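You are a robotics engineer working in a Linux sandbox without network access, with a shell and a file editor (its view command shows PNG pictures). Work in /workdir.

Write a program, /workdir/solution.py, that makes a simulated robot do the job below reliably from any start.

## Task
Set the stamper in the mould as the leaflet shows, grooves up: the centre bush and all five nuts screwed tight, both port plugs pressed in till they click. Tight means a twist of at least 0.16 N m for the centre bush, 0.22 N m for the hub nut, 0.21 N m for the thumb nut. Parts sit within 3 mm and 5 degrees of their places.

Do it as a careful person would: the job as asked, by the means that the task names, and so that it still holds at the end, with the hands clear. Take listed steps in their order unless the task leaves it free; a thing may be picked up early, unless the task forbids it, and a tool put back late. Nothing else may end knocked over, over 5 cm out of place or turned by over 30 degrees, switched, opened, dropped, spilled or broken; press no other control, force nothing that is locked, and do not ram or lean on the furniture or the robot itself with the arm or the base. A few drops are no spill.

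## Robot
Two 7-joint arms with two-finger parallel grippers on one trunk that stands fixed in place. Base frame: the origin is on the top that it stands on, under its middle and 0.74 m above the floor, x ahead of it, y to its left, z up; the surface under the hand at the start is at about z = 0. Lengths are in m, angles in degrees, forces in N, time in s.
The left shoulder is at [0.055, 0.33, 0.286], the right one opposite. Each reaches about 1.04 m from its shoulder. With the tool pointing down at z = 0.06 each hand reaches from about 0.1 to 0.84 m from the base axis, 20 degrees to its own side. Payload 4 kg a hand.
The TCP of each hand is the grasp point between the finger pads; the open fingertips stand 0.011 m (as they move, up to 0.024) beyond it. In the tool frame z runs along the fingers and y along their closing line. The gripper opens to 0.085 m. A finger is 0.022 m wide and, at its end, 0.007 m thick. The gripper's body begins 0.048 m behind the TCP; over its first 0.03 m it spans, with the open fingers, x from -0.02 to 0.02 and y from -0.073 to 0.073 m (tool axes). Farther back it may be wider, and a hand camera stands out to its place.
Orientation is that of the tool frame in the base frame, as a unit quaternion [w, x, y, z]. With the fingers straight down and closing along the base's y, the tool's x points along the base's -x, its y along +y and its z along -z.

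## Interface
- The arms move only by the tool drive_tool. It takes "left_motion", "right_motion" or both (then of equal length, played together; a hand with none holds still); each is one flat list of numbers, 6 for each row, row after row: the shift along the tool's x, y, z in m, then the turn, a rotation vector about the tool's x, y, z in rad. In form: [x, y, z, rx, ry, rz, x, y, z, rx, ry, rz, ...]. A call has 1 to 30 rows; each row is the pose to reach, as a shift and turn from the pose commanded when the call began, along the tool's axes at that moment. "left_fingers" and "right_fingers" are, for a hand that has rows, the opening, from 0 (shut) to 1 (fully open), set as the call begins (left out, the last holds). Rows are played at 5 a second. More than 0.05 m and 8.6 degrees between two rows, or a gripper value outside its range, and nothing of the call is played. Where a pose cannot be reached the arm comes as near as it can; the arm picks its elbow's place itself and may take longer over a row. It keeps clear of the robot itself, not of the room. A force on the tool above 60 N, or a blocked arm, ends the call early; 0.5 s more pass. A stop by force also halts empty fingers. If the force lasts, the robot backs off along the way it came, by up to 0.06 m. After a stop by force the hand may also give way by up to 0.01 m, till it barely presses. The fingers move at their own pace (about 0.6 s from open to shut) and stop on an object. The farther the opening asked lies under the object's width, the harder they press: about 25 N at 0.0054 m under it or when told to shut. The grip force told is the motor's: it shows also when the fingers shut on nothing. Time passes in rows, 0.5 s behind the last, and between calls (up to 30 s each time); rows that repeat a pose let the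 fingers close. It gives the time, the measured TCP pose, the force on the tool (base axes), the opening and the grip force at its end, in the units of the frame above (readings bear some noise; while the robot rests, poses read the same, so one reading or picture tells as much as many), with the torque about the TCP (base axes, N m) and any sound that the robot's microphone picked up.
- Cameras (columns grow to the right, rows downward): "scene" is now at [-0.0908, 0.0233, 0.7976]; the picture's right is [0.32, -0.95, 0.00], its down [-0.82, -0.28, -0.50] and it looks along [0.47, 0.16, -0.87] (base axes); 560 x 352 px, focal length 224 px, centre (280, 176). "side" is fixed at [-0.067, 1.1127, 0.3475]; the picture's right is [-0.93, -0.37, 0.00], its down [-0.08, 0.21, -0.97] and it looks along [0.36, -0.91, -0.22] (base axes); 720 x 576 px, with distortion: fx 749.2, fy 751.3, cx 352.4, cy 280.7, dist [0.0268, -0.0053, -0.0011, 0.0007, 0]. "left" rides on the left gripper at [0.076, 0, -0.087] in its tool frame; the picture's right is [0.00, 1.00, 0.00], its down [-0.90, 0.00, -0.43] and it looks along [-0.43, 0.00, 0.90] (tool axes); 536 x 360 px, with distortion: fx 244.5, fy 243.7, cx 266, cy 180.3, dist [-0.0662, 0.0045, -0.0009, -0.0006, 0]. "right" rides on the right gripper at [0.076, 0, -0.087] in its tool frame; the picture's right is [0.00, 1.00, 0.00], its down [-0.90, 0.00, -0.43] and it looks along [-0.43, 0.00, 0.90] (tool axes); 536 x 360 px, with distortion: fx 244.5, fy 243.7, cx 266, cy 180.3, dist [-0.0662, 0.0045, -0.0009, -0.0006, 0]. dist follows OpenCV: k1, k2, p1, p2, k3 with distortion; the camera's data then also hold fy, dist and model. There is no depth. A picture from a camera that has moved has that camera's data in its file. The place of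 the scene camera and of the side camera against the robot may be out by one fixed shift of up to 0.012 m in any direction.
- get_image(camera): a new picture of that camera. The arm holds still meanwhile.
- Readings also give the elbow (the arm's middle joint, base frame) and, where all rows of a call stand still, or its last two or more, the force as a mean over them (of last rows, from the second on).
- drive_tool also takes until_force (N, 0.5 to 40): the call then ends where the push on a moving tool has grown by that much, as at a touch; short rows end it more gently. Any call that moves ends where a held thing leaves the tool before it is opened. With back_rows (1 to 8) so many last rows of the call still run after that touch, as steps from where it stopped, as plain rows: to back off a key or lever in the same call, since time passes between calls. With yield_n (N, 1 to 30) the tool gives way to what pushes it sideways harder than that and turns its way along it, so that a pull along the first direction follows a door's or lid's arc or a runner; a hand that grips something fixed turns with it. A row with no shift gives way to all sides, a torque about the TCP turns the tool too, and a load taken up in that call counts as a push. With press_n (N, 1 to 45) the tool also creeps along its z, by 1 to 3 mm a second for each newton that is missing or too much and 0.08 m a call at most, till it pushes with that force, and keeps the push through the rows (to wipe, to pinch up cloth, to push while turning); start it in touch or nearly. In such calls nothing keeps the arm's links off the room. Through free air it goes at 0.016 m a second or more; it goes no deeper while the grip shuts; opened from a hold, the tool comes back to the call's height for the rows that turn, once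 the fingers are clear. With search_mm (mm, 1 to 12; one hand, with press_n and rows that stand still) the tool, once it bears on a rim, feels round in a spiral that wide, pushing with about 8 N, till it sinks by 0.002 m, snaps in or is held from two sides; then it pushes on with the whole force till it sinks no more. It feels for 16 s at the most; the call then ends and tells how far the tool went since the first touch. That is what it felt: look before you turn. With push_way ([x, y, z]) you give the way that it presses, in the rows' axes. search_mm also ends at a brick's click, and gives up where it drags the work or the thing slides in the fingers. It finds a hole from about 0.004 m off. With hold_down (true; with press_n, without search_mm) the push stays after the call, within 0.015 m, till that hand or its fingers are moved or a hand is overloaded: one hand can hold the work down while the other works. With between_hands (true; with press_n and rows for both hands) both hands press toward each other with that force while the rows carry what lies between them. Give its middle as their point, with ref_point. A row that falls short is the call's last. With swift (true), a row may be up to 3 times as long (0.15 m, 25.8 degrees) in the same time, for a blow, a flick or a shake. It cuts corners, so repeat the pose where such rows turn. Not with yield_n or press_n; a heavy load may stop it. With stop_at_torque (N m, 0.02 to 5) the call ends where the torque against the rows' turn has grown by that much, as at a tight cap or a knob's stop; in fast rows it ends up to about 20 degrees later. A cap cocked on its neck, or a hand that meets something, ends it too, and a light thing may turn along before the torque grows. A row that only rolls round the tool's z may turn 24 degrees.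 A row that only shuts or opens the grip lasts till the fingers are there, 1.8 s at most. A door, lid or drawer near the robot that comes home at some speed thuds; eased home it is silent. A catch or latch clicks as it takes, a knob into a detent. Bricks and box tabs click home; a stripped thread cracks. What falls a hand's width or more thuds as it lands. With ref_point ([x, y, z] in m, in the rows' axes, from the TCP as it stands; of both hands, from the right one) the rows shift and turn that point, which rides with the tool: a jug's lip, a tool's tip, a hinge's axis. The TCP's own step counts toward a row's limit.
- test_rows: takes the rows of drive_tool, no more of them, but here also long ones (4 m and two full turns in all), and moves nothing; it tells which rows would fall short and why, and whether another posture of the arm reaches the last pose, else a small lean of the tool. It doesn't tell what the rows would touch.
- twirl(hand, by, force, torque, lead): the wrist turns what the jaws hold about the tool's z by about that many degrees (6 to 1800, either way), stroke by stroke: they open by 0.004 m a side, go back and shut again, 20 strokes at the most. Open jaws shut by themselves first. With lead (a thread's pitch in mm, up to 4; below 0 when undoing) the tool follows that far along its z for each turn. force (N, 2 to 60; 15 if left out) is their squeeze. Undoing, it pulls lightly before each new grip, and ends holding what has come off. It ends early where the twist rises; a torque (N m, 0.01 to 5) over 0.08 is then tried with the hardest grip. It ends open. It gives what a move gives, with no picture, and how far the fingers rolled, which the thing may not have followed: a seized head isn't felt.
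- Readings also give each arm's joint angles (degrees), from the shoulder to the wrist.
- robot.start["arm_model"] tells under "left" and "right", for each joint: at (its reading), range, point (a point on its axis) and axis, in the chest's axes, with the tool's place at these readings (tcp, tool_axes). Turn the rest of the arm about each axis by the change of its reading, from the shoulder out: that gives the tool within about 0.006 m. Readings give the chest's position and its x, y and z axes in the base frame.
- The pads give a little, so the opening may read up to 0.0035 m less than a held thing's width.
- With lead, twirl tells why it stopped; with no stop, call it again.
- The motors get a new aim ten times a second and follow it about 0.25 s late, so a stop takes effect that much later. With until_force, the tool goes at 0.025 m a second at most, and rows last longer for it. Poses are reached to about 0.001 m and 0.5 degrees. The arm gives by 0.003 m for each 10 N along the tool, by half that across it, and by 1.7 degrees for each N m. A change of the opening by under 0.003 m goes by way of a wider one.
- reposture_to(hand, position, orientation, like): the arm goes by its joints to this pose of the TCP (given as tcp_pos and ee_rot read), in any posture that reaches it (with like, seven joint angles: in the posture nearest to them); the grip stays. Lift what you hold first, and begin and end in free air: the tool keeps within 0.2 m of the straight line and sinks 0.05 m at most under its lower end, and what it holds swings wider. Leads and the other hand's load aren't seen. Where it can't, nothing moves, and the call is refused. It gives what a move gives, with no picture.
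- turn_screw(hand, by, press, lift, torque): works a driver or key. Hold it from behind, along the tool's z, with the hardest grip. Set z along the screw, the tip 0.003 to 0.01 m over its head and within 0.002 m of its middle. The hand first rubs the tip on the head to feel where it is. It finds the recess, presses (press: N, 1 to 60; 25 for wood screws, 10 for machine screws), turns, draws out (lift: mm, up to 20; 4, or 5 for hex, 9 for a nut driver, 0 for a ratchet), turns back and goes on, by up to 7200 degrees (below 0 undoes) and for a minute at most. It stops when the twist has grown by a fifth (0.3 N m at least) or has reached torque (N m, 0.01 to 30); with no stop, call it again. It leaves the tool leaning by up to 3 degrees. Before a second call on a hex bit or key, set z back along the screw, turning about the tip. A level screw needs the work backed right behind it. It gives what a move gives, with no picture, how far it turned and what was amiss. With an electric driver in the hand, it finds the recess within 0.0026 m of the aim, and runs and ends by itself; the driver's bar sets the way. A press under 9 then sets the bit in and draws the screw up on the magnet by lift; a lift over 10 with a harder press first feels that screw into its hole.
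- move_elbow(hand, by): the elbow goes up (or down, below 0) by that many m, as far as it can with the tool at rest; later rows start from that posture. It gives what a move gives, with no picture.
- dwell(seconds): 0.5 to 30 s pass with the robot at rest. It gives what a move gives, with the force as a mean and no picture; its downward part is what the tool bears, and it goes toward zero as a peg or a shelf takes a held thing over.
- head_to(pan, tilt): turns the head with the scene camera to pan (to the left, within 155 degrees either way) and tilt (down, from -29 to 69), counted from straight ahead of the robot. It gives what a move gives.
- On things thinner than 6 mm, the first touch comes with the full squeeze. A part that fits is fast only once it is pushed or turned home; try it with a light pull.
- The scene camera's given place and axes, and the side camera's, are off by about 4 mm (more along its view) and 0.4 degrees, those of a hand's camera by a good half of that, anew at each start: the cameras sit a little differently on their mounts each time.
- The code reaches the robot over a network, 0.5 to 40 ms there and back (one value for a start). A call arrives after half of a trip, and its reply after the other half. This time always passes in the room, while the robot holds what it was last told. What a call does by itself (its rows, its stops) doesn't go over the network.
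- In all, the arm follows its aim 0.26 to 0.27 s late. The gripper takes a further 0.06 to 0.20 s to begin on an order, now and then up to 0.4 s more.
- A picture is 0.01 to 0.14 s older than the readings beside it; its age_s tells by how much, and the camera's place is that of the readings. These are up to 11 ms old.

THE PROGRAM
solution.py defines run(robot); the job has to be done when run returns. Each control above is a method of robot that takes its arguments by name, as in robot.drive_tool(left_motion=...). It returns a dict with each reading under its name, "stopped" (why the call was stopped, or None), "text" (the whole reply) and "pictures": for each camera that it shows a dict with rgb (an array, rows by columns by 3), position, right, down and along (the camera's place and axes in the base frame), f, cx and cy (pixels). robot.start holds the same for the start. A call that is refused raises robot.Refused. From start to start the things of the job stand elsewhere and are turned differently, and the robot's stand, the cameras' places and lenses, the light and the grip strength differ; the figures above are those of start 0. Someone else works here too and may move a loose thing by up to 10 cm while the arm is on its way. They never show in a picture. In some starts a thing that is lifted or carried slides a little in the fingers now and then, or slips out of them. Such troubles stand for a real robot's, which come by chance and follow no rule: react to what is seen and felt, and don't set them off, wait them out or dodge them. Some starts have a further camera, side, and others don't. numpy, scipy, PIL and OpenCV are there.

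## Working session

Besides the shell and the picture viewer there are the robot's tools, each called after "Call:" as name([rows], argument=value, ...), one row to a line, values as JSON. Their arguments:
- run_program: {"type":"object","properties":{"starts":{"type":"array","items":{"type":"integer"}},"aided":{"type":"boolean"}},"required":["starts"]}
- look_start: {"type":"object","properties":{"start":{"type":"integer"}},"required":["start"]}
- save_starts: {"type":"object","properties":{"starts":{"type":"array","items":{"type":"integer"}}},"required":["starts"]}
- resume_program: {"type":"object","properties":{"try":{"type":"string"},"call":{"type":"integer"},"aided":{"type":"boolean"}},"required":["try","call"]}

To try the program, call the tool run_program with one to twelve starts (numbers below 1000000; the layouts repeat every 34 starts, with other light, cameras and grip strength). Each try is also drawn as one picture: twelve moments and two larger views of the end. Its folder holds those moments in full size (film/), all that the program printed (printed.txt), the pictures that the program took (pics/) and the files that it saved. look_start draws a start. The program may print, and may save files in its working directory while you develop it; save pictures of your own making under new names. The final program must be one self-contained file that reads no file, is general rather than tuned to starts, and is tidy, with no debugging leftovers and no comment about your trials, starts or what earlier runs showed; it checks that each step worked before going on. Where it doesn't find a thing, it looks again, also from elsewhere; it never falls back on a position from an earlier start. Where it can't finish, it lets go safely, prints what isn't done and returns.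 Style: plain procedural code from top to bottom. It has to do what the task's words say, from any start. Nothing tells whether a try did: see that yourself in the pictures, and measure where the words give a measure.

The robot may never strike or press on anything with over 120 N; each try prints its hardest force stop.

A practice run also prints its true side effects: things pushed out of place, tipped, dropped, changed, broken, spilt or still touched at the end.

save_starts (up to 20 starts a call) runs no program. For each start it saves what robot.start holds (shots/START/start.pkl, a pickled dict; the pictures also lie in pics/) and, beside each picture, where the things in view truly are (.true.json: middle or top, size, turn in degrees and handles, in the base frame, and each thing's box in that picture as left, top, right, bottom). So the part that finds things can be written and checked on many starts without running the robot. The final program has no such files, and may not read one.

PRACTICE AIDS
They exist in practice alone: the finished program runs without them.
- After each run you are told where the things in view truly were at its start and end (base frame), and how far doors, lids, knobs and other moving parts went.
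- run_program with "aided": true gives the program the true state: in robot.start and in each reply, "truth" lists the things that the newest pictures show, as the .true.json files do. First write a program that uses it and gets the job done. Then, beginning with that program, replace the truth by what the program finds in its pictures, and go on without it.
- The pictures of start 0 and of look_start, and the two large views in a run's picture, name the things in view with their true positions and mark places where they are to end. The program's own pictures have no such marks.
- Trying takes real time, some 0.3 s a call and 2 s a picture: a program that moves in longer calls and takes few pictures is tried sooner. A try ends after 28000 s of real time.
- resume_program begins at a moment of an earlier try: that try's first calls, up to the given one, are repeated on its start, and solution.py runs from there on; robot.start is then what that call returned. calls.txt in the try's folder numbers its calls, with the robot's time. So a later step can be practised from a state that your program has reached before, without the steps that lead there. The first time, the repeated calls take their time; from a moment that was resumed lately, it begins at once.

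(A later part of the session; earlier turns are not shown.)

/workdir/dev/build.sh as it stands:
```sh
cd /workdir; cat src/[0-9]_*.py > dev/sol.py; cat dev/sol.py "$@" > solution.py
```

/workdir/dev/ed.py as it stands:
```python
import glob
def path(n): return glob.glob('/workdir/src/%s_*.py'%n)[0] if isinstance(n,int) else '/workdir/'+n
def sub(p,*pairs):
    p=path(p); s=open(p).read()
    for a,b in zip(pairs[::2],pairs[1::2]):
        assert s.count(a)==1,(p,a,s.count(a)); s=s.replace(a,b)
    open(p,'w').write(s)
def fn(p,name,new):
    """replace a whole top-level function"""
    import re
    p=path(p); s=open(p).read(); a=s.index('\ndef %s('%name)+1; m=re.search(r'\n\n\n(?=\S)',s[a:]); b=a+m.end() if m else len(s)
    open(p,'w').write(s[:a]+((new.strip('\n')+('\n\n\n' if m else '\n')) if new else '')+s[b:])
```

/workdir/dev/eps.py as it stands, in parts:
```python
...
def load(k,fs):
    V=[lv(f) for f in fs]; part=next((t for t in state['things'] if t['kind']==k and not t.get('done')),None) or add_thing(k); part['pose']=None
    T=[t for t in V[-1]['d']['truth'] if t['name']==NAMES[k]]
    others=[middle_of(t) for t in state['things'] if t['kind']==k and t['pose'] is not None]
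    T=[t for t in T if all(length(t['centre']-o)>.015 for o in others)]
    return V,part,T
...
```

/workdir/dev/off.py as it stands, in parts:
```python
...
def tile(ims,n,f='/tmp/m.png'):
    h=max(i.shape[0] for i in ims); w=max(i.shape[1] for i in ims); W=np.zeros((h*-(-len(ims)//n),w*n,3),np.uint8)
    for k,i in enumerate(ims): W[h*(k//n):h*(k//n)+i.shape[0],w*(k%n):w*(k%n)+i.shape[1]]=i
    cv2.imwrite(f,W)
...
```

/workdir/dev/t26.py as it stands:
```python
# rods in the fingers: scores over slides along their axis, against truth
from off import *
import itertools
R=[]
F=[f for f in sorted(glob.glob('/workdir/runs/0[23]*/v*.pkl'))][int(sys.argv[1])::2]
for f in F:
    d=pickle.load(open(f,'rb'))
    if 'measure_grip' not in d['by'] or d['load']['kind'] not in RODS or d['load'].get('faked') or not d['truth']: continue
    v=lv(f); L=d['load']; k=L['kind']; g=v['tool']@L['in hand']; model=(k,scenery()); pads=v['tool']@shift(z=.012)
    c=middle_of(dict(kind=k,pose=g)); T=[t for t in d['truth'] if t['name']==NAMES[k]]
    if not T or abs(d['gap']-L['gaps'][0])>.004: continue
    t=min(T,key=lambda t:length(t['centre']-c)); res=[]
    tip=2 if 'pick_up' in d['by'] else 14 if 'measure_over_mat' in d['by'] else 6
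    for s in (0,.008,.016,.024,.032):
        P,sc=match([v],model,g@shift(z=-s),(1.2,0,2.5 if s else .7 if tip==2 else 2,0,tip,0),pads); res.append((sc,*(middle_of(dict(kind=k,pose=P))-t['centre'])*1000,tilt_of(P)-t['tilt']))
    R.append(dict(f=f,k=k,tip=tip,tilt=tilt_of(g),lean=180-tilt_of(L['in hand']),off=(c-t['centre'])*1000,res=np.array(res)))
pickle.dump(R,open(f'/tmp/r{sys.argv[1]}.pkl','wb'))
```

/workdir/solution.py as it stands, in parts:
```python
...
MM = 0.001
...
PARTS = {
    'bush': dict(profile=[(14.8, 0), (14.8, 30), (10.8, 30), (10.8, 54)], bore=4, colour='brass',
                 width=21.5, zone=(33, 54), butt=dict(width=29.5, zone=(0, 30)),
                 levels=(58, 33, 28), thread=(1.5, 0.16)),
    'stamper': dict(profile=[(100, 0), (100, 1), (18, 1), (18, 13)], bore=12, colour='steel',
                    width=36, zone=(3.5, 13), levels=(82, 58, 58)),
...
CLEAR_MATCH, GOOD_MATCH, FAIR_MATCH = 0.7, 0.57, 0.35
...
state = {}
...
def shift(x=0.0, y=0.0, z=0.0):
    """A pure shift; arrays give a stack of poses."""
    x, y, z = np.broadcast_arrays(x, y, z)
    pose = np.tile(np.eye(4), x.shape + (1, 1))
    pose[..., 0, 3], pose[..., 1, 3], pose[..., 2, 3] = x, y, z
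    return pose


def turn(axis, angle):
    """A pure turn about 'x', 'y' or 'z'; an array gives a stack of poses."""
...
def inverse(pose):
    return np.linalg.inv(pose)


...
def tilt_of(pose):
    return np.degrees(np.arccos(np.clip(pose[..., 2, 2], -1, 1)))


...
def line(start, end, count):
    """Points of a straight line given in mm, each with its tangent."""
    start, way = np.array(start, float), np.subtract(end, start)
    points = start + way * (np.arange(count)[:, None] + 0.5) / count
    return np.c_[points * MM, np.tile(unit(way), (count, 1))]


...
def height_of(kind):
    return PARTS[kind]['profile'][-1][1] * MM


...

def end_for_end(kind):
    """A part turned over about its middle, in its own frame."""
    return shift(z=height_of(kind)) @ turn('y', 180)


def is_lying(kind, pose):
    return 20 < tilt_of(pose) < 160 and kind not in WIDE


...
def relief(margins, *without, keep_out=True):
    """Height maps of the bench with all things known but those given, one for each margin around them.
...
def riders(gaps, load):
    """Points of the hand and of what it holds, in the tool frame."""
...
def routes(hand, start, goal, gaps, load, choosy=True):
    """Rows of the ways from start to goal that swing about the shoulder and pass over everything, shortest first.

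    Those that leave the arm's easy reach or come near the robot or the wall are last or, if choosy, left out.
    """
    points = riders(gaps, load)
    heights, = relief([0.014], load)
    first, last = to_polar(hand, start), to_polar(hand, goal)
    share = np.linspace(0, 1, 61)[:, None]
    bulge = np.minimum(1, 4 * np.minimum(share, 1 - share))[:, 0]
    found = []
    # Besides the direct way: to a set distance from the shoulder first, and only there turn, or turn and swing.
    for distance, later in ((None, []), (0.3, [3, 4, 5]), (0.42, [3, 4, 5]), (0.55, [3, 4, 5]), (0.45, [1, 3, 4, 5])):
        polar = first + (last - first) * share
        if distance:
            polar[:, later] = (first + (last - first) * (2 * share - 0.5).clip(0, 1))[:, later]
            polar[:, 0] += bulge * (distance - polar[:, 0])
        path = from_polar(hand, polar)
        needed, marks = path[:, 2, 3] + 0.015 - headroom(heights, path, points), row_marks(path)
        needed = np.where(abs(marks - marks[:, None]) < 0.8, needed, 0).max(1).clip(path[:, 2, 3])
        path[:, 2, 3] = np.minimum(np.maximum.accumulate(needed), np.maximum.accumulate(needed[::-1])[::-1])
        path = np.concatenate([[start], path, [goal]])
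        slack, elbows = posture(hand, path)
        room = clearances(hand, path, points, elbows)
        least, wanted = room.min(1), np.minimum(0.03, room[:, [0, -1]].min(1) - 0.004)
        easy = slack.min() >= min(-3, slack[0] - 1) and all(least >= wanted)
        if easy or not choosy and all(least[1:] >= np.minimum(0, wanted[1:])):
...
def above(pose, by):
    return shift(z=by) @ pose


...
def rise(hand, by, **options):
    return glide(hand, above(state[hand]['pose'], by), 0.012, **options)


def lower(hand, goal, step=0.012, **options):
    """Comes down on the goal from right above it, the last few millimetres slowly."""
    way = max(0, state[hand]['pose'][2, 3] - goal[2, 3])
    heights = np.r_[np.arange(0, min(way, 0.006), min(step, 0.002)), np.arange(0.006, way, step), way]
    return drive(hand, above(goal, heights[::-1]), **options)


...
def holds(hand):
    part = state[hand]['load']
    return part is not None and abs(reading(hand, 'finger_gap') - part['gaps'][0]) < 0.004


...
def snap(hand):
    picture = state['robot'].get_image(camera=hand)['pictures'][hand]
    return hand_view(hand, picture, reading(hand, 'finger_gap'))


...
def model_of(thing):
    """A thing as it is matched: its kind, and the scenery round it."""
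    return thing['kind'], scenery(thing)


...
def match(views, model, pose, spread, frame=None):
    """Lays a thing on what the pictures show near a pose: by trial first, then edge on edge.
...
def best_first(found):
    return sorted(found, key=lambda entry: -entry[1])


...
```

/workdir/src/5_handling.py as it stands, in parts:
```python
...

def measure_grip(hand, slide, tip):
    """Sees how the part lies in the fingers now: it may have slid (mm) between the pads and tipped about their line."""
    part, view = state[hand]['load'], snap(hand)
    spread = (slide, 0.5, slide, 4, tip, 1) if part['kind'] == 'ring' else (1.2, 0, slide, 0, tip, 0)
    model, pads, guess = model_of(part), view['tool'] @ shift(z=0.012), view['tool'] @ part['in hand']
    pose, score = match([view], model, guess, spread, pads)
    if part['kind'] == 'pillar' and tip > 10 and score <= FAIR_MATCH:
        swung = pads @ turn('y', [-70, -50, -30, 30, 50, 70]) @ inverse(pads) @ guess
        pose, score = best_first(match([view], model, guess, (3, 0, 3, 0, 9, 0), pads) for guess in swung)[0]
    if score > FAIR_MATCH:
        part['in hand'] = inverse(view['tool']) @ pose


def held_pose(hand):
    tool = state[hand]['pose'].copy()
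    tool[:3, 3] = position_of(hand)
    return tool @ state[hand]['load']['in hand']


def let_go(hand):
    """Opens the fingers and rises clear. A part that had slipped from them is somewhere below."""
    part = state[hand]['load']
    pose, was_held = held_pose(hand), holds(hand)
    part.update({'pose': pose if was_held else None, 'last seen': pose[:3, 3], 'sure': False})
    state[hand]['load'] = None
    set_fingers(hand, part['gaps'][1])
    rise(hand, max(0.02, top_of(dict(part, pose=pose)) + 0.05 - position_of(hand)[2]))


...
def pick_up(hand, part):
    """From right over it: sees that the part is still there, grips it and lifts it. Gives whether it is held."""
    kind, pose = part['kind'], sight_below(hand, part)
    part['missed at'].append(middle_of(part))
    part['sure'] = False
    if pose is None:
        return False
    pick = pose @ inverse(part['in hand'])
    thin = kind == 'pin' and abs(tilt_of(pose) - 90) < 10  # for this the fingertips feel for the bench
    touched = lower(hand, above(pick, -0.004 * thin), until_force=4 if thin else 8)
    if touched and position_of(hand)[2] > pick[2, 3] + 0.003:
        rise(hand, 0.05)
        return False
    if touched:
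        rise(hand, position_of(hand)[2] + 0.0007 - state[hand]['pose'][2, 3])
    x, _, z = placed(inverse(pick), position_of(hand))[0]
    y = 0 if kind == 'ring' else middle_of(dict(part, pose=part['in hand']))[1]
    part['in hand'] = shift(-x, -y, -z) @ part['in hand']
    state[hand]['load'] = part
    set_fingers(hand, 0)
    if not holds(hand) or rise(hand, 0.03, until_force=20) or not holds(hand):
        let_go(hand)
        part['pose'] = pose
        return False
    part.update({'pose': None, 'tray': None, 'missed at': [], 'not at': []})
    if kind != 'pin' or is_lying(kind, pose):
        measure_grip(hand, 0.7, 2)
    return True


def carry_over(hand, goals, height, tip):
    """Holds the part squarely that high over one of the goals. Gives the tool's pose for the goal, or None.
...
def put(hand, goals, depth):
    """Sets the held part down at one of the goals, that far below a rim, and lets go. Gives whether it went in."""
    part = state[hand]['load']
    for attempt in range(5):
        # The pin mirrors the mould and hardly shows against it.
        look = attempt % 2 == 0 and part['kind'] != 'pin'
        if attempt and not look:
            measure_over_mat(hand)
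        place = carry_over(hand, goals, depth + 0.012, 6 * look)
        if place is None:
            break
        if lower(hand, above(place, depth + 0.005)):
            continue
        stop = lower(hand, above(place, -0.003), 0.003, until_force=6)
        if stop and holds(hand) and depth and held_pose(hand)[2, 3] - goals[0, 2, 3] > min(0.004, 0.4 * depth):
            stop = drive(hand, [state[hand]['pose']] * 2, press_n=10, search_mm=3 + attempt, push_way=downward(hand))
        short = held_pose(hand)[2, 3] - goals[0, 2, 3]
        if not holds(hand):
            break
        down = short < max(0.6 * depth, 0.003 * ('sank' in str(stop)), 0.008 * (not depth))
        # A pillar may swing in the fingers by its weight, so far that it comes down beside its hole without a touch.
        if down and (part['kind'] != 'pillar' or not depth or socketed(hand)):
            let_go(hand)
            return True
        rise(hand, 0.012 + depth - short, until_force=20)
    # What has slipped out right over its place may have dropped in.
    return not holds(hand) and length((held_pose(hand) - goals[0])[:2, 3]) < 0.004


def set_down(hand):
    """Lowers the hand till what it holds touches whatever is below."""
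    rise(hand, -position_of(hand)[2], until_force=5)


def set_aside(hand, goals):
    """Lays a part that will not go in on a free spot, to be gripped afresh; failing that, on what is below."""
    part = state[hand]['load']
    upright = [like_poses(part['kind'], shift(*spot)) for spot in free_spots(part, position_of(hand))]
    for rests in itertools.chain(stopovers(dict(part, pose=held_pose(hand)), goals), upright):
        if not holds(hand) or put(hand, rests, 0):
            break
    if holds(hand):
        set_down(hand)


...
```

```bash
cd /workdir/dev; sed -i "s/L\['gaps'\]\[0\]/PARTS[k]['width']*MM/" t26.py; python3 t26.py 0 & python3 t26.py 1; wait; cat > t27.py <<'E'
import pickle,numpy as np
np.set_printoptions(precision=2,suppress=True,linewidth=200)
R=pickle.load(open('/tmp/r0.pkl','rb'))+pickle.load(open('/tmp/r1.pkl','rb'))
for k in('pillar','pin'):
  for tip in (2,6,14):
    S=[r for r in R if r['k']==k and r['tip']==tip]; 
    if not S: continue
    ok=[r for r in S if np.linalg.norm(r['off'])<5]; gain=np.array([r['res'][2:,0].max()-r['res'][0,0] for r in ok])
    print(k,tip,len(S),len(ok),'score',np.percentile([r['res'][0,0] for r in ok],[0,5,50]),'false gain',np.percentile(gain,[50,90,97,100]))
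    for r in sorted([r for r in S if np.linalg.norm(r['off'])>=5],key=lambda r:r['f'])[:16]:
        print('  ',r['f'][14:],'lean %.0f tilt %.0f'%(r['lean'],r['tilt']),r['off'].round(),r['res'][:,0],np.linalg.norm(r['res'][:,1:4],axis=1).round())
E
python3 t27.py
```

```text
pillar 2 219 212 score [0.25 0.44 0.6 ] false gain [-0.17 -0.05  0.01  0.17]
   021_start14/v0576.pkl lean 130 tilt 180 [ 0.  0. 15.] [ 0.35  0.2   0.15  0.   -0.19] [16. 18. 28. 39. 47.]
   021_start6/v0740.pkl lean 130 tilt 180 [-0.  0. 14.] [0.54 0.37 0.2  0.13 0.11] [15. 22. 30. 39. 45.]
   021_start6/v0765.pkl lean 50 tilt 90 [-5.  2. -3.] [0.62 0.49 0.4  0.3  0.24] [ 6. 15. 23. 32. 40.]
   021_start6/v0832.pkl lean 125 tilt 180 [-0. -1. 13.] [0.47 0.32 0.29 0.18 0.18] [13. 21. 29. 37. 43.]
   024_start37/v1120.pkl lean 0 tilt 0 [ 1.  0. 11.] [0.38 0.56 0.64 0.47 0.45] [11.  1.  2. 15. 19.]
   026_start75/v0824.pkl lean 0 tilt 0 [ 1.  1. 26.] [0.28 0.38 0.56 0.68 0.69] [26. 20.  3.  1.  1.]
   029_start123/v0600.pkl lean 0 tilt 0 [-0.  2. 30.] [0.2  0.37 0.42 0.59 0.7 ] [30. 19. 14.  3.  1.]
pillar 6 147 141 score [0.2  0.47 0.61] false gain [-0.15 -0.05 -0.01  0.09]
   021_start14/v0579.pkl lean 131 tilt 90 [-13. -12.  -0.] [ 0.42  0.17  0.05 -0.05  0.06] [18. 25. 32. 39. 52.]
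   021_start6/v0743.pkl lean 130 tilt 90 [13. -5. -0.] [ 0.25  0.22  0.18  0.04 -0.05] [15. 22. 31. 39. 48.]
   021_start6/v0839.pkl lean 125 tilt 90 [-11.  -9.  -0.] [0.39 0.22 0.11 0.06 0.04] [14. 23. 32. 42. 48.]
   024_start42/v0890.pkl lean 70 tilt 0 [-7.  1. -3.] [0.64 0.67 0.44 0.43 0.41] [ 2.  8. 15. 22. 30.]
   026_start75/v0827.pkl lean 0 tilt 2 [-4.  0. 20.] [0.16 0.16 0.33 0.35 0.31] [21. 14.  9.  9. 18.]
   029_start123/v0604.pkl lean 0 tilt 0 [-24. -21.  18.] [0.22 0.2  0.27 0.35 0.34] [35. 34. 36. 23. 23.]
pillar 14 17 15 score [0.33 0.34 0.63] false gain [-0.37 -0.15 -0.13 -0.12]
   024_start38/v0925.pkl lean 55 tilt 1 [-3.  4. -2.] [0.66 0.25 0.29 0.12 0.15] [ 2. 14. 18. 23. 37.]
   026_start75/v0835.pkl lean 0 tilt 2 [-1.  4.  4.] [0.63 0.5  0.35 0.23 0.23] [ 2.  3.  7. 21. 27.]
pin 2 45 40 score [-0.01  0.29  0.54] false gain [-0.09  0.    0.05  0.6 ]
   023_start41/v0292.pkl lean 80 tilt 89 [-4.  3. -1.] [0.42 0.56 0.51 0.46 0.32] [ 4. 13. 21. 29. 37.]
   024_start35/v0368.pkl lean 65 tilt 89 [-6.  4. 29.] [0.4  0.39 0.34 0.2  0.12] [31. 33. 37. 42. 48.]
   027_start83/v0362.pkl lean 50 tilt 68 [ 0. -6.  1.] [0.56 0.59 0.41 0.19 0.12] [ 8.  1. 10. 17. 26.]
   027_start85/v0437.pkl lean 60 tilt 79 [-0.  3. -4.] [0.66 0.74 0.54 0.52 0.43] [ 6.  7. 14. 21. 28.]
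   030_start131/v0297.pkl lean 40 tilt 90 [-6.  0.  0.] [0.47 0.56 0.55 0.52 0.51] [ 6. 14. 21. 29. 38.]
pin 6 6 6 score [0.33 0.35 0.45] false gain [-0.07 -0.05 -0.04 -0.04]
pin 14 7 1 score [0.33 0.33 0.33] false gain [0.28 0.28 0.28 0.28]
   024_start38/v0305.pkl lean 64 tilt 0 [-2.  3. -4.] [0.26 0.42 0.45 0.4  0.51] [ 4. 16. 21. 30. 35.]
   024_start38/v0315.pkl lean 64 tilt 1 [-2.  2. -5.] [0.41 0.42 0.42 0.44 0.57] [11. 13. 24. 29. 40.]
   024_start38/v0318.pkl lean 58 tilt 1 [-4.  4. -4.] [0.25 0.2  0.16 0.39 0.41] [ 7. 14. 23. 31. 38.]
   024_start38/v0328.pkl lean 58 tilt 0 [-5.  3. -6.] [0.39 0.44 0.53 0.49 0.5 ] [10. 17. 23. 32. 39.]
   024_start38/v0338.pkl lean 56 tilt 0 [ -7.   8. -10.] [0.13 0.34 0.51 0.56 0.68] [14. 25. 30. 39. 49.]
   024_start65/v0382.pkl lean 74 tilt 1 [ 4. -3. -8.] [0.2  0.33 0.32 0.34 0.44] [ 9. 20. 30. 39. 47.]
```

```bash
cd /workdir/dev; cat > ends.py <<'E'
# ends.py run ... : the last film frame, with the first frame's edges on it
from off import *
ims=[]
for r in sum([sorted(glob.glob(f'/workdir/runs/{a}*')) for a in sys.argv[1:]],[]):
    F=sorted(glob.glob(r+'/film/*.png')); a,b=[cv2.imread(f) for f in (F[0],F[-1])]; h,w=a.shape[:2]
    a,b=[cv2.resize(i[int(.2*h):int(.8*h),int(.17*w):int(.87*w)],(392,210),interpolation=cv2.INTER_AREA) for i in (a,b)]
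    e=cv2.Canny(cv2.GaussianBlur(a,(0,0),.8),90,200); b[e>0]=b[e>0]*.3+np.array((255,0,255))*.7
    cv2.putText(b,r.split('/')[-1],(2,14),0,.5,(0,255,255)); ims.append(b)
tile(ims,4)
E
python3 ends.py 031 036; cp /tmp/m.png /tmp/m1.png; python3 ends.py 029 030 034;  cp /tmp/m.png /tmp/m2.png
```

```text
(no output)
```

View /tmp/m1.png

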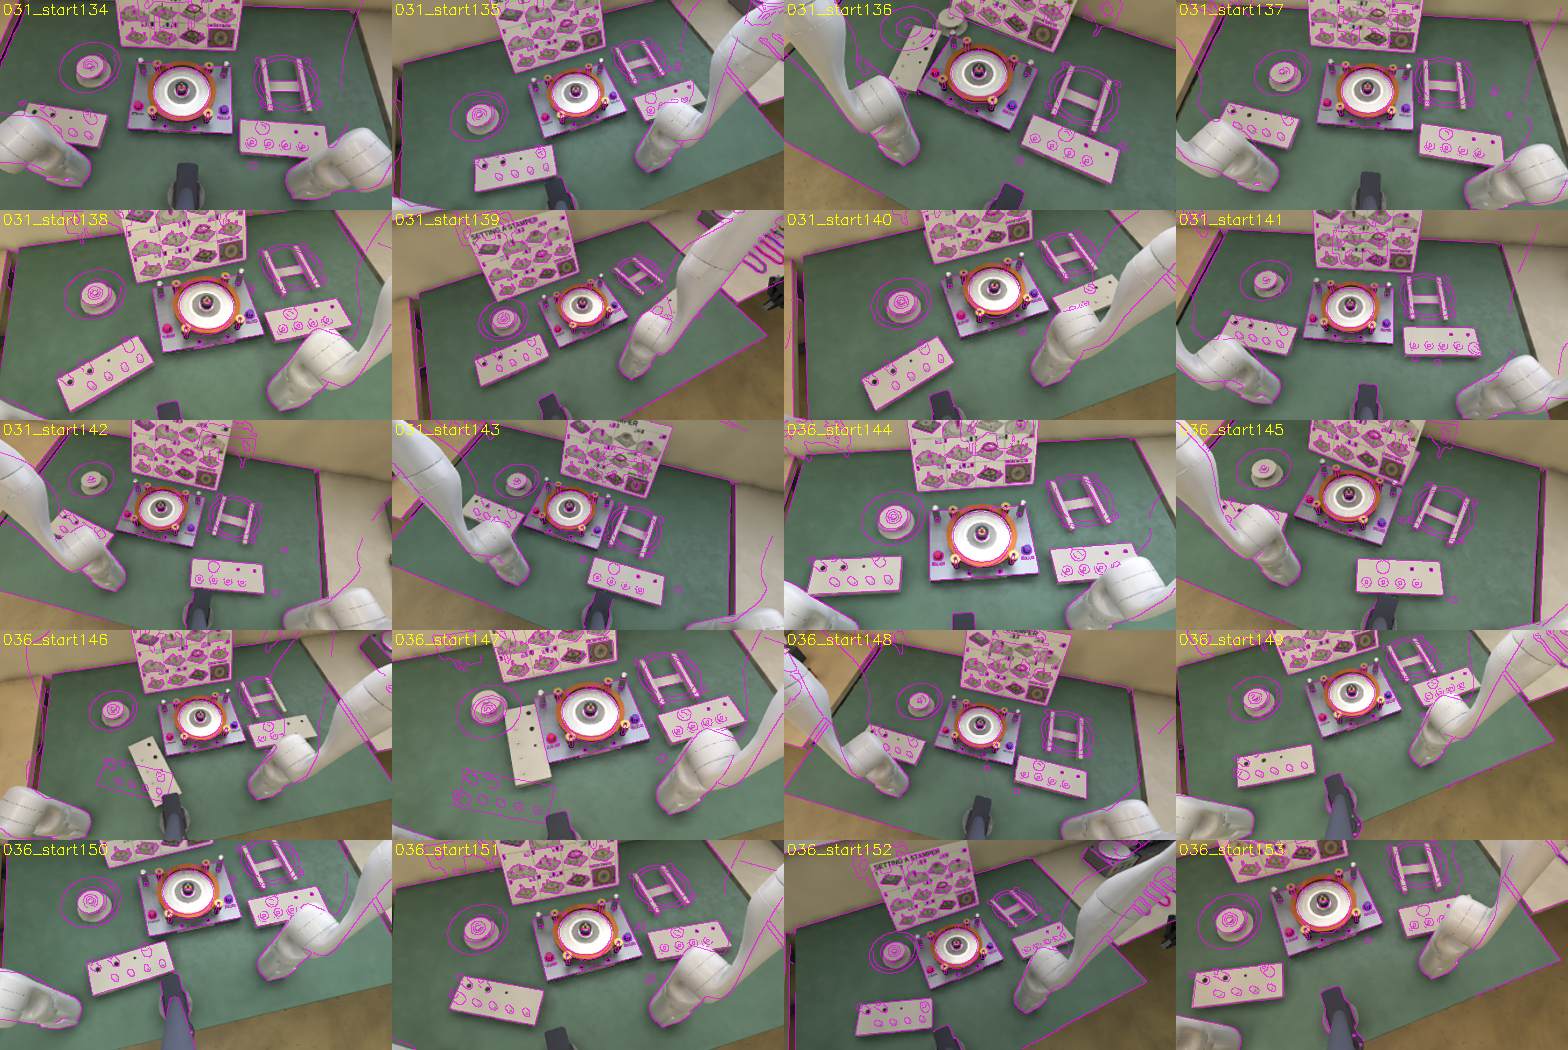

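View /tmp/m2.png

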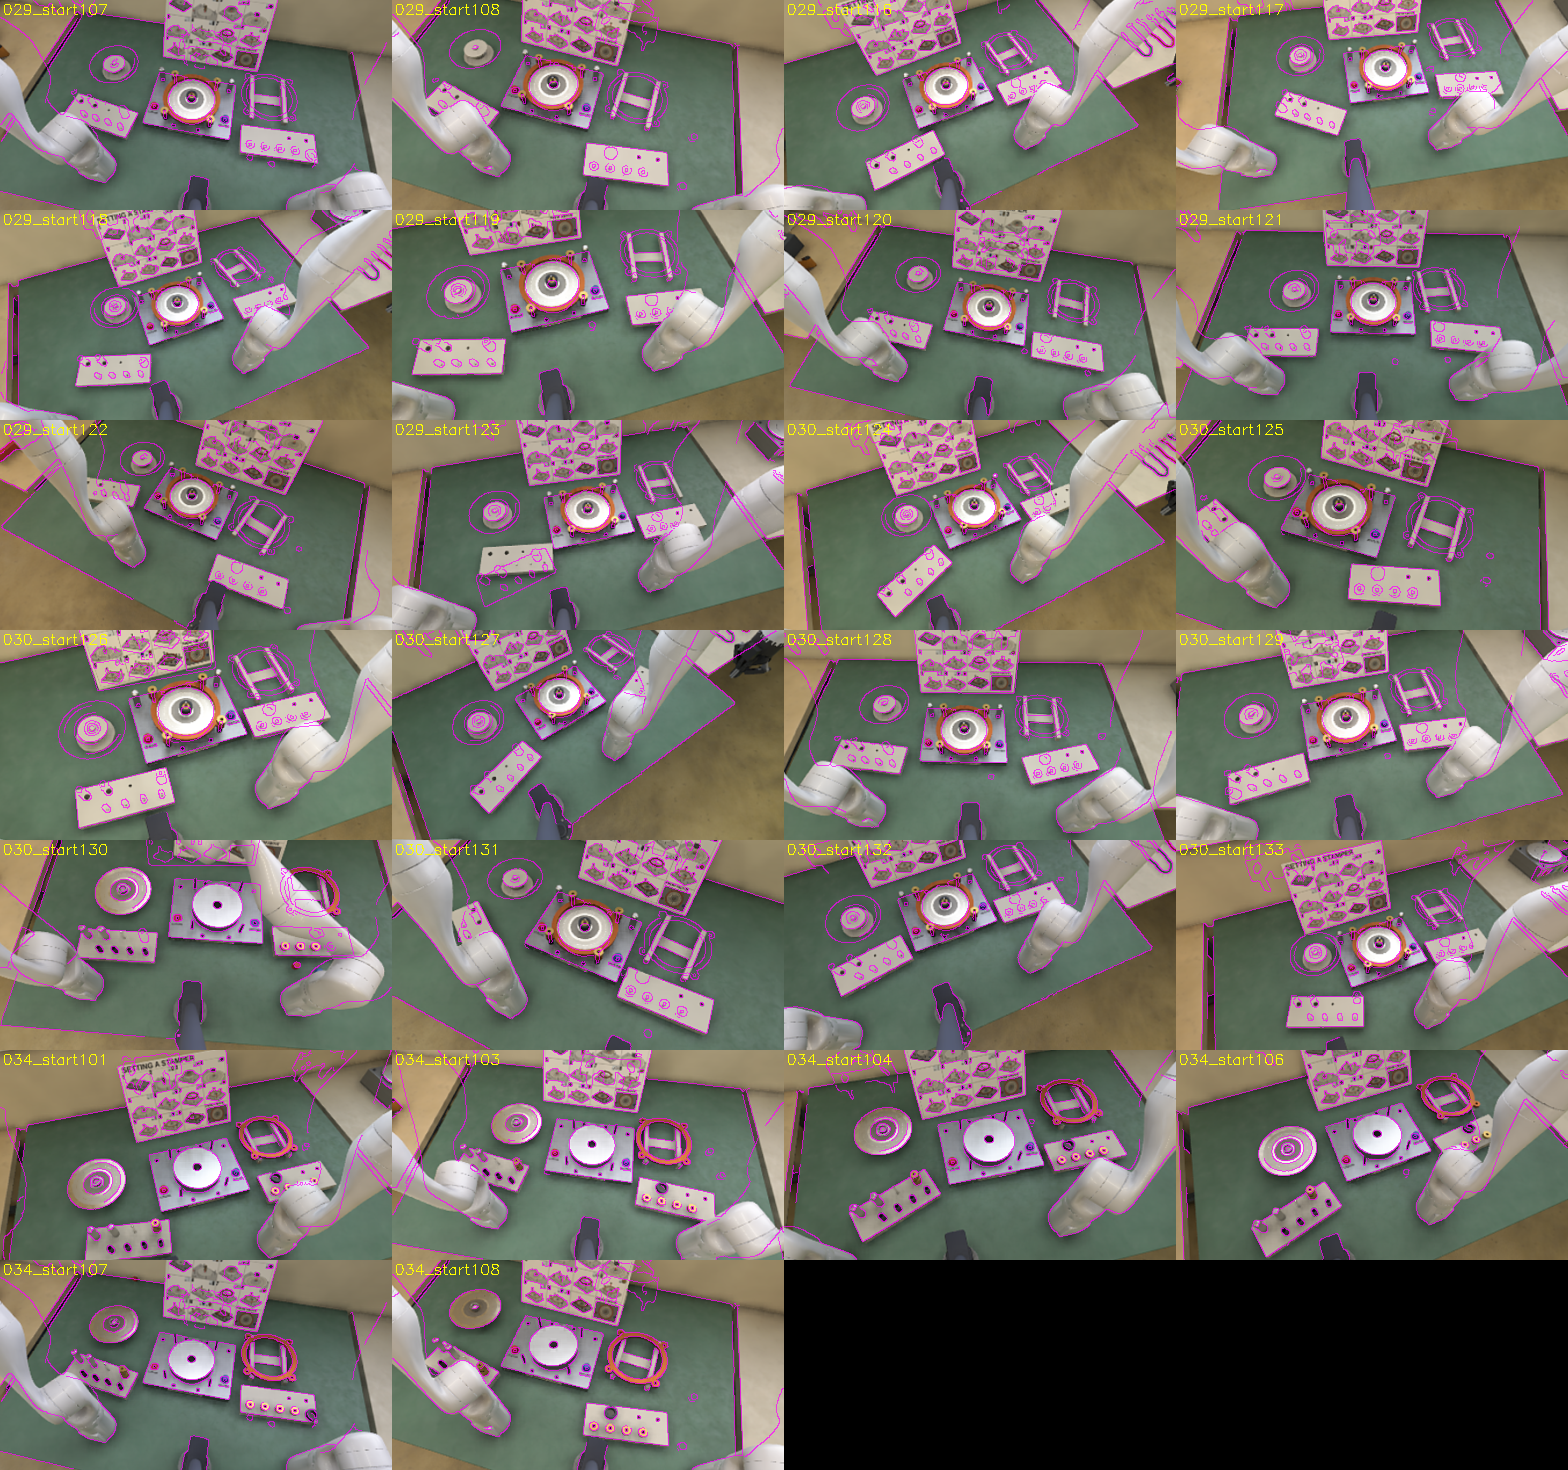

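```bash
cd /workdir; python3 - <<'E'
import sys; sys.path.insert(0,'dev')
from ed import *
sub(1,'''def end_for_end(kind):''','''def droop_of(kind):
    """How far a part can slide down between the pads before it leaves them."""
    return height_of(kind) - PARTS[kind]['zone'][0] * MM


def end_for_end(kind):''')
sub(2,'''    points = riders(gaps, load)
    heights, = relief([0.014], load)
''','''    points, leeway = riders(gaps, load), droop_of(load['kind']) + 0.006 if load else 0.015
    heights, = relief([0.014], load)
''',"path[:, 2, 3] + 0.015 - headroom","path[:, 2, 3] + leeway - headroom")
fn(5,'measure_grip','''def measure_grip(hand, slide, tip):
    """Sees how the part lies in the fingers now: it may have slid (mm) between the pads and tipped about their line.

    A pillar, being long and heavy, may have slid or swung much farther.
    """
    part, view = state[hand]['load'], snap(hand)
    spread = (slide, 0.5, slide, 4, tip, 1) if part['kind'] == 'ring' else (1.2, 0, slide, 0, tip, 0)
    model, pads, guess = model_of(part), view['tool'] @ shift(z=0.012), view['tool'] @ part['in hand']
    pose, score = match([view], model, guess, spread, pads)
    if part['kind'] == 'pillar' and tilt_of(guess) < 20:
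        slid = above(guess, -np.arange(0.01, droop_of('pillar'), 0.008))
        (low, low_score), *_ = best_first(match([view], model, low, (1.2, 0, 2.5, 0, tip, 0), pads) for low in slid)
        if low_score > score + 0.15:
            pose, score = low, low_score
    if part['kind'] == 'pillar' and tip > 10 and score <= FAIR_MATCH:
        swung = pads @ turn('y', [-70, -50, -30, 30, 50, 70]) @ inverse(pads) @ guess
        pose, score = best_first(match([view], model, guess, (3, 0, 3, 0, 9, 0), pads) for guess in swung)[0]
    if score > FAIR_MATCH:
        part['in hand'] = inverse(view['tool']) @ pose
''')
sub(5,'''    if not holds(hand) or rise(hand, 0.03, until_force=20) or not holds(hand):
        let_go(hand)
        part['pose'] = pose
        return False
    part.update({'pose': None, 'tray': None, 'missed at': [], 'not at': []})
    if kind != 'pin' or is_lying(kind, pose):
        measure_grip(hand, 0.7, 2)
    return True
''','''    if holds(hand) and not rise(hand, 0.03, until_force=20) and holds(hand):
        if kind != 'pin' or is_lying(kind, pose):
            measure_grip(hand, 0.7, 2)
        if held_pose(hand)[2, 3] > pose[2, 3] + 0.015:
            part.update({'pose': None, 'tray': None, 'missed at': [], 'not at': []})
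            return True
        set_down(hand)  # it has slid too far down to be carried
    let_go(hand)
    part['pose'] = pose
    return False
''','''        place = carry_over(hand, goals, depth + 0.012, 6 * look)''','''        place = carry_over(hand, goals, depth + droop_of(part['kind']) + 0.003, 6 * look)''',
'''        if lower(hand, above(place, depth + 0.005)):''','''        if lower(hand, above(place, depth + 0.005), until_force=10):''',
'''        rise(hand, 0.012 + depth - short, until_force=20)
''','''        rise(hand, max(0.005, 0.012 + depth - short), until_force=20)
''')
s=open('src/5_handling.py').read()
a=s.index('def set_down('); b=s.index('def set_aside('); t=s[a:b]; s=s[:a]+s[b:]; i=s.index('def let_go('); s=s[:i]+t+s[i:]
open('src/5_handling.py','w').write(s)
E
sh dev/build.sh; awk 'length>120' solution.py; sed -n '/^def carry_over/,/^def set_aside/p' src/5_handling.py
```

```text
def carry_over(hand, goals, height, tip):
    """Holds the part squarely that high over one of the goals. Gives the tool's pose for the goal, or None.

    tip tells how far the part may have tipped in the fingers; with 0 it is not looked at.
    """
    part = state[hand]['load']
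    for _ in range(4):
        _, place = go_to_best([hand], goals @ inverse(part['in hand']), 0, part['gaps'], obstacles(part, exact=True),
                              height + 0.1 * radius_of(part['kind']))
        if place is None or not tip:
            return place
        goal = place @ part['in hand']
        measure_grip(hand, 2, tip)
        righted = goal @ inverse(part['in hand'])
        if angle_between(righted, place) < 4:
            return righted
    return None


def measure_over_mat(hand):
    """Sees how the part lies in the fingers with the plain mat behind it."""
    part = state[hand]['load']
    for spot in free_spots(part, position_of(hand)):
        spun = turn('z', np.arange(0, 360, 20)) @ shift(*-held_pose(hand)[:3, 3]) @ held_pose(hand)
        if not holds(hand) or carry_over(hand, shift(*spot[:2], 0.03) @ spun, 0.02, 14) is not None:
            return


def socketed(hand):
    """Whether the held part resists a small step sideways, as it does in a hole."""
    start = state[hand]['pose'].copy()
    stop = glide(hand, start @ shift(y=0.005), 0.0007, until_force=4)
    glide(hand, start, 0.002)
    return bool(stop)


def put(hand, goals, depth):
    """Sets the held part down at one of the goals, that far below a rim, and lets go. Gives whether it went in."""
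    part = state[hand]['load']
    for attempt in range(5):
        # The pin mirrors the mould and hardly shows against it.
        look = attempt % 2 == 0 and part['kind'] != 'pin'
        if attempt and not look:
            measure_over_mat(hand)
        place = carry_over(hand, goals, depth + droop_of(part['kind']) + 0.003, 6 * look)
        if place is None:
            break
        if lower(hand, above(place, depth + 0.005), until_force=10):
            continue
        stop = lower(hand, above(place, -0.003), 0.003, until_force=6)
        if stop and holds(hand) and depth and held_pose(hand)[2, 3] - goals[0, 2, 3] > min(0.004, 0.4 * depth):
            stop = drive(hand, [state[hand]['pose']] * 2, press_n=10, search_mm=3 + attempt, push_way=downward(hand))
        short = held_pose(hand)[2, 3] - goals[0, 2, 3]
        if not holds(hand):
            break
        down = short < max(0.6 * depth, 0.003 * ('sank' in str(stop)), 0.008 * (not depth))
        # A pillar may swing in the fingers by its weight, so far that it comes down beside its hole without a touch.
        if down and (part['kind'] != 'pillar' or not depth or socketed(hand)):
            let_go(hand)
            return True
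        rise(hand, max(0.005, 0.012 + depth - short), until_force=20)
    # What has slipped out right over its place may have dropped in.
    return not holds(hand) and length((held_pose(hand) - goals[0])[:2, 3]) < 0.004


def set_aside(hand, goals):
```

```bash
cd /workdir; sh dev/build.sh; wc -l solution.py src/*; ls keep runs | tail -30; diff -r keep/src_036 src
```

```text
  2011 solution.py
   280 src/1_models.py
   399 src/2_motion.py
   540 src/3_vision.py
   201 src/4_finding.py
   494 src/5_handling.py
    97 src/6_job.py
  4022 total
031_start141
031_start142
031_start143
032_start100
032_start101
032_start102
032_start103
033_start101
033_start103
033_start104
033_start105
033_start106
033_start107
034_start101
034_start103
034_start104
034_start106
034_start107
034_start108
035_start107
036_start144
036_start145
036_start146
036_start147
036_start148
036_start149
036_start150
036_start151
036_start152
036_start153
diff -r keep/src_036/1_models.py src/1_models.py
207a208,212
> def droop_of(kind):
>     """How far a part can slide down between the pads before it leaves them."""
>     return height_of(kind) - PARTS[kind]['zone'][0] * MM
> 
> 
diff -r keep/src_036/2_motion.py src/2_motion.py
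165c165
<     points = riders(gaps, load)
---
>     points, leeway = riders(gaps, load), droop_of(load['kind']) + 0.006 if load else 0.015
178c178
<         needed, marks = path[:, 2, 3] + 0.015 - headroom(heights, path, points), row_marks(path)
---
>         needed, marks = path[:, 2, 3] + leeway - headroom(heights, path, points), row_marks(path)
diff -r keep/src_036/5_handling.py src/5_handling.py
198c198,201
<     """Sees how the part lies in the fingers now: it may have slid (mm) between the pads and tipped about their line."""
---
>     """Sees how the part lies in the fingers now: it may have slid (mm) between the pads and tipped about their line.
> 
>     A pillar, being long and heavy, may have slid or swung much farther.
>     """
202a206,210
>     if part['kind'] == 'pillar' and tilt_of(guess) < 20:
>         slid = above(guess, -np.arange(0.01, droop_of('pillar'), 0.008))
>         (low, low_score), *_ = best_first(match([view], model, low, (1.2, 0, 2.5, 0, tip, 0), pads) for low in slid)
>         if low_score > score + 0.15:
>             pose, score = low, low_score
215a224,228
> def set_down(hand):
>     """Lowers the hand till what it holds touches whatever is below."""
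>     rise(hand, -position_of(hand)[2], until_force=5)
> 
> 
261,268c274,283
<     if not holds(hand) or rise(hand, 0.03, until_force=20) or not holds(hand):
<         let_go(hand)
<         part['pose'] = pose
<         return False
<     part.update({'pose': None, 'tray': None, 'missed at': [], 'not at': []})
<     if kind != 'pin' or is_lying(kind, pose):
<         measure_grip(hand, 0.7, 2)
<     return True
---
>     if holds(hand) and not rise(hand, 0.03, until_force=20) and holds(hand):
>         if kind != 'pin' or is_lying(kind, pose):
>             measure_grip(hand, 0.7, 2)
>         if held_pose(hand)[2, 3] > pose[2, 3] + 0.015:
>             part.update({'pose': None, 'tray': None, 'missed at': [], 'not at': []})
>             return True
>         set_down(hand)  # it has slid too far down to be carried
>     let_go(hand)
>     part['pose'] = pose
>     return False
315c330
<         place = carry_over(hand, goals, depth + 0.012, 6 * look)
---
>         place = carry_over(hand, goals, depth + droop_of(part['kind']) + 0.003, 6 * look)
318c333
<         if lower(hand, above(place, depth + 0.005)):
---
>         if lower(hand, above(place, depth + 0.005), until_force=10):
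331c346
<         rise(hand, 0.012 + depth - short, until_force=20)
---
>         rise(hand, max(0.005, 0.012 + depth - short), until_force=20)
334,338d348
< 
< 
< def set_down(hand):
<     """Lowers the hand till what it holds touches whatever is below."""
<     rise(hand, -position_of(hand)[2], until_force=5)
```

```bash
cd /workdir/dev; (python3 lay.py $(seq 0 16) > /tmp/lay_a.txt 2>&1 &  python3 lay.py $(seq 17 33) > /tmp/lay_b.txt 2>&1; wait); cat /tmp/lay_a.txt /tmp/lay_b.txt | grep -E "NONE|LOOP|NOOVER|park|Error" | head -20; wc -l /tmp/lay_a.txt /tmp/lay_b.txt; tail -3 /tmp/lay_b.txt
```

```text
  17 /tmp/lay_a.txt
  17 /tmp/lay_b.txt
  34 total
31 [ 0.36 -0.27] 1.05 thumb nut(-82, -82)r1.5 7 s
32 [0.31 0.03] 1.11 18 s
33 [ 0.36 -0.17] 1.09 thumb nut(-82, -82)r3.3 thumb nut(-82, -82)r3.5 9 s
```

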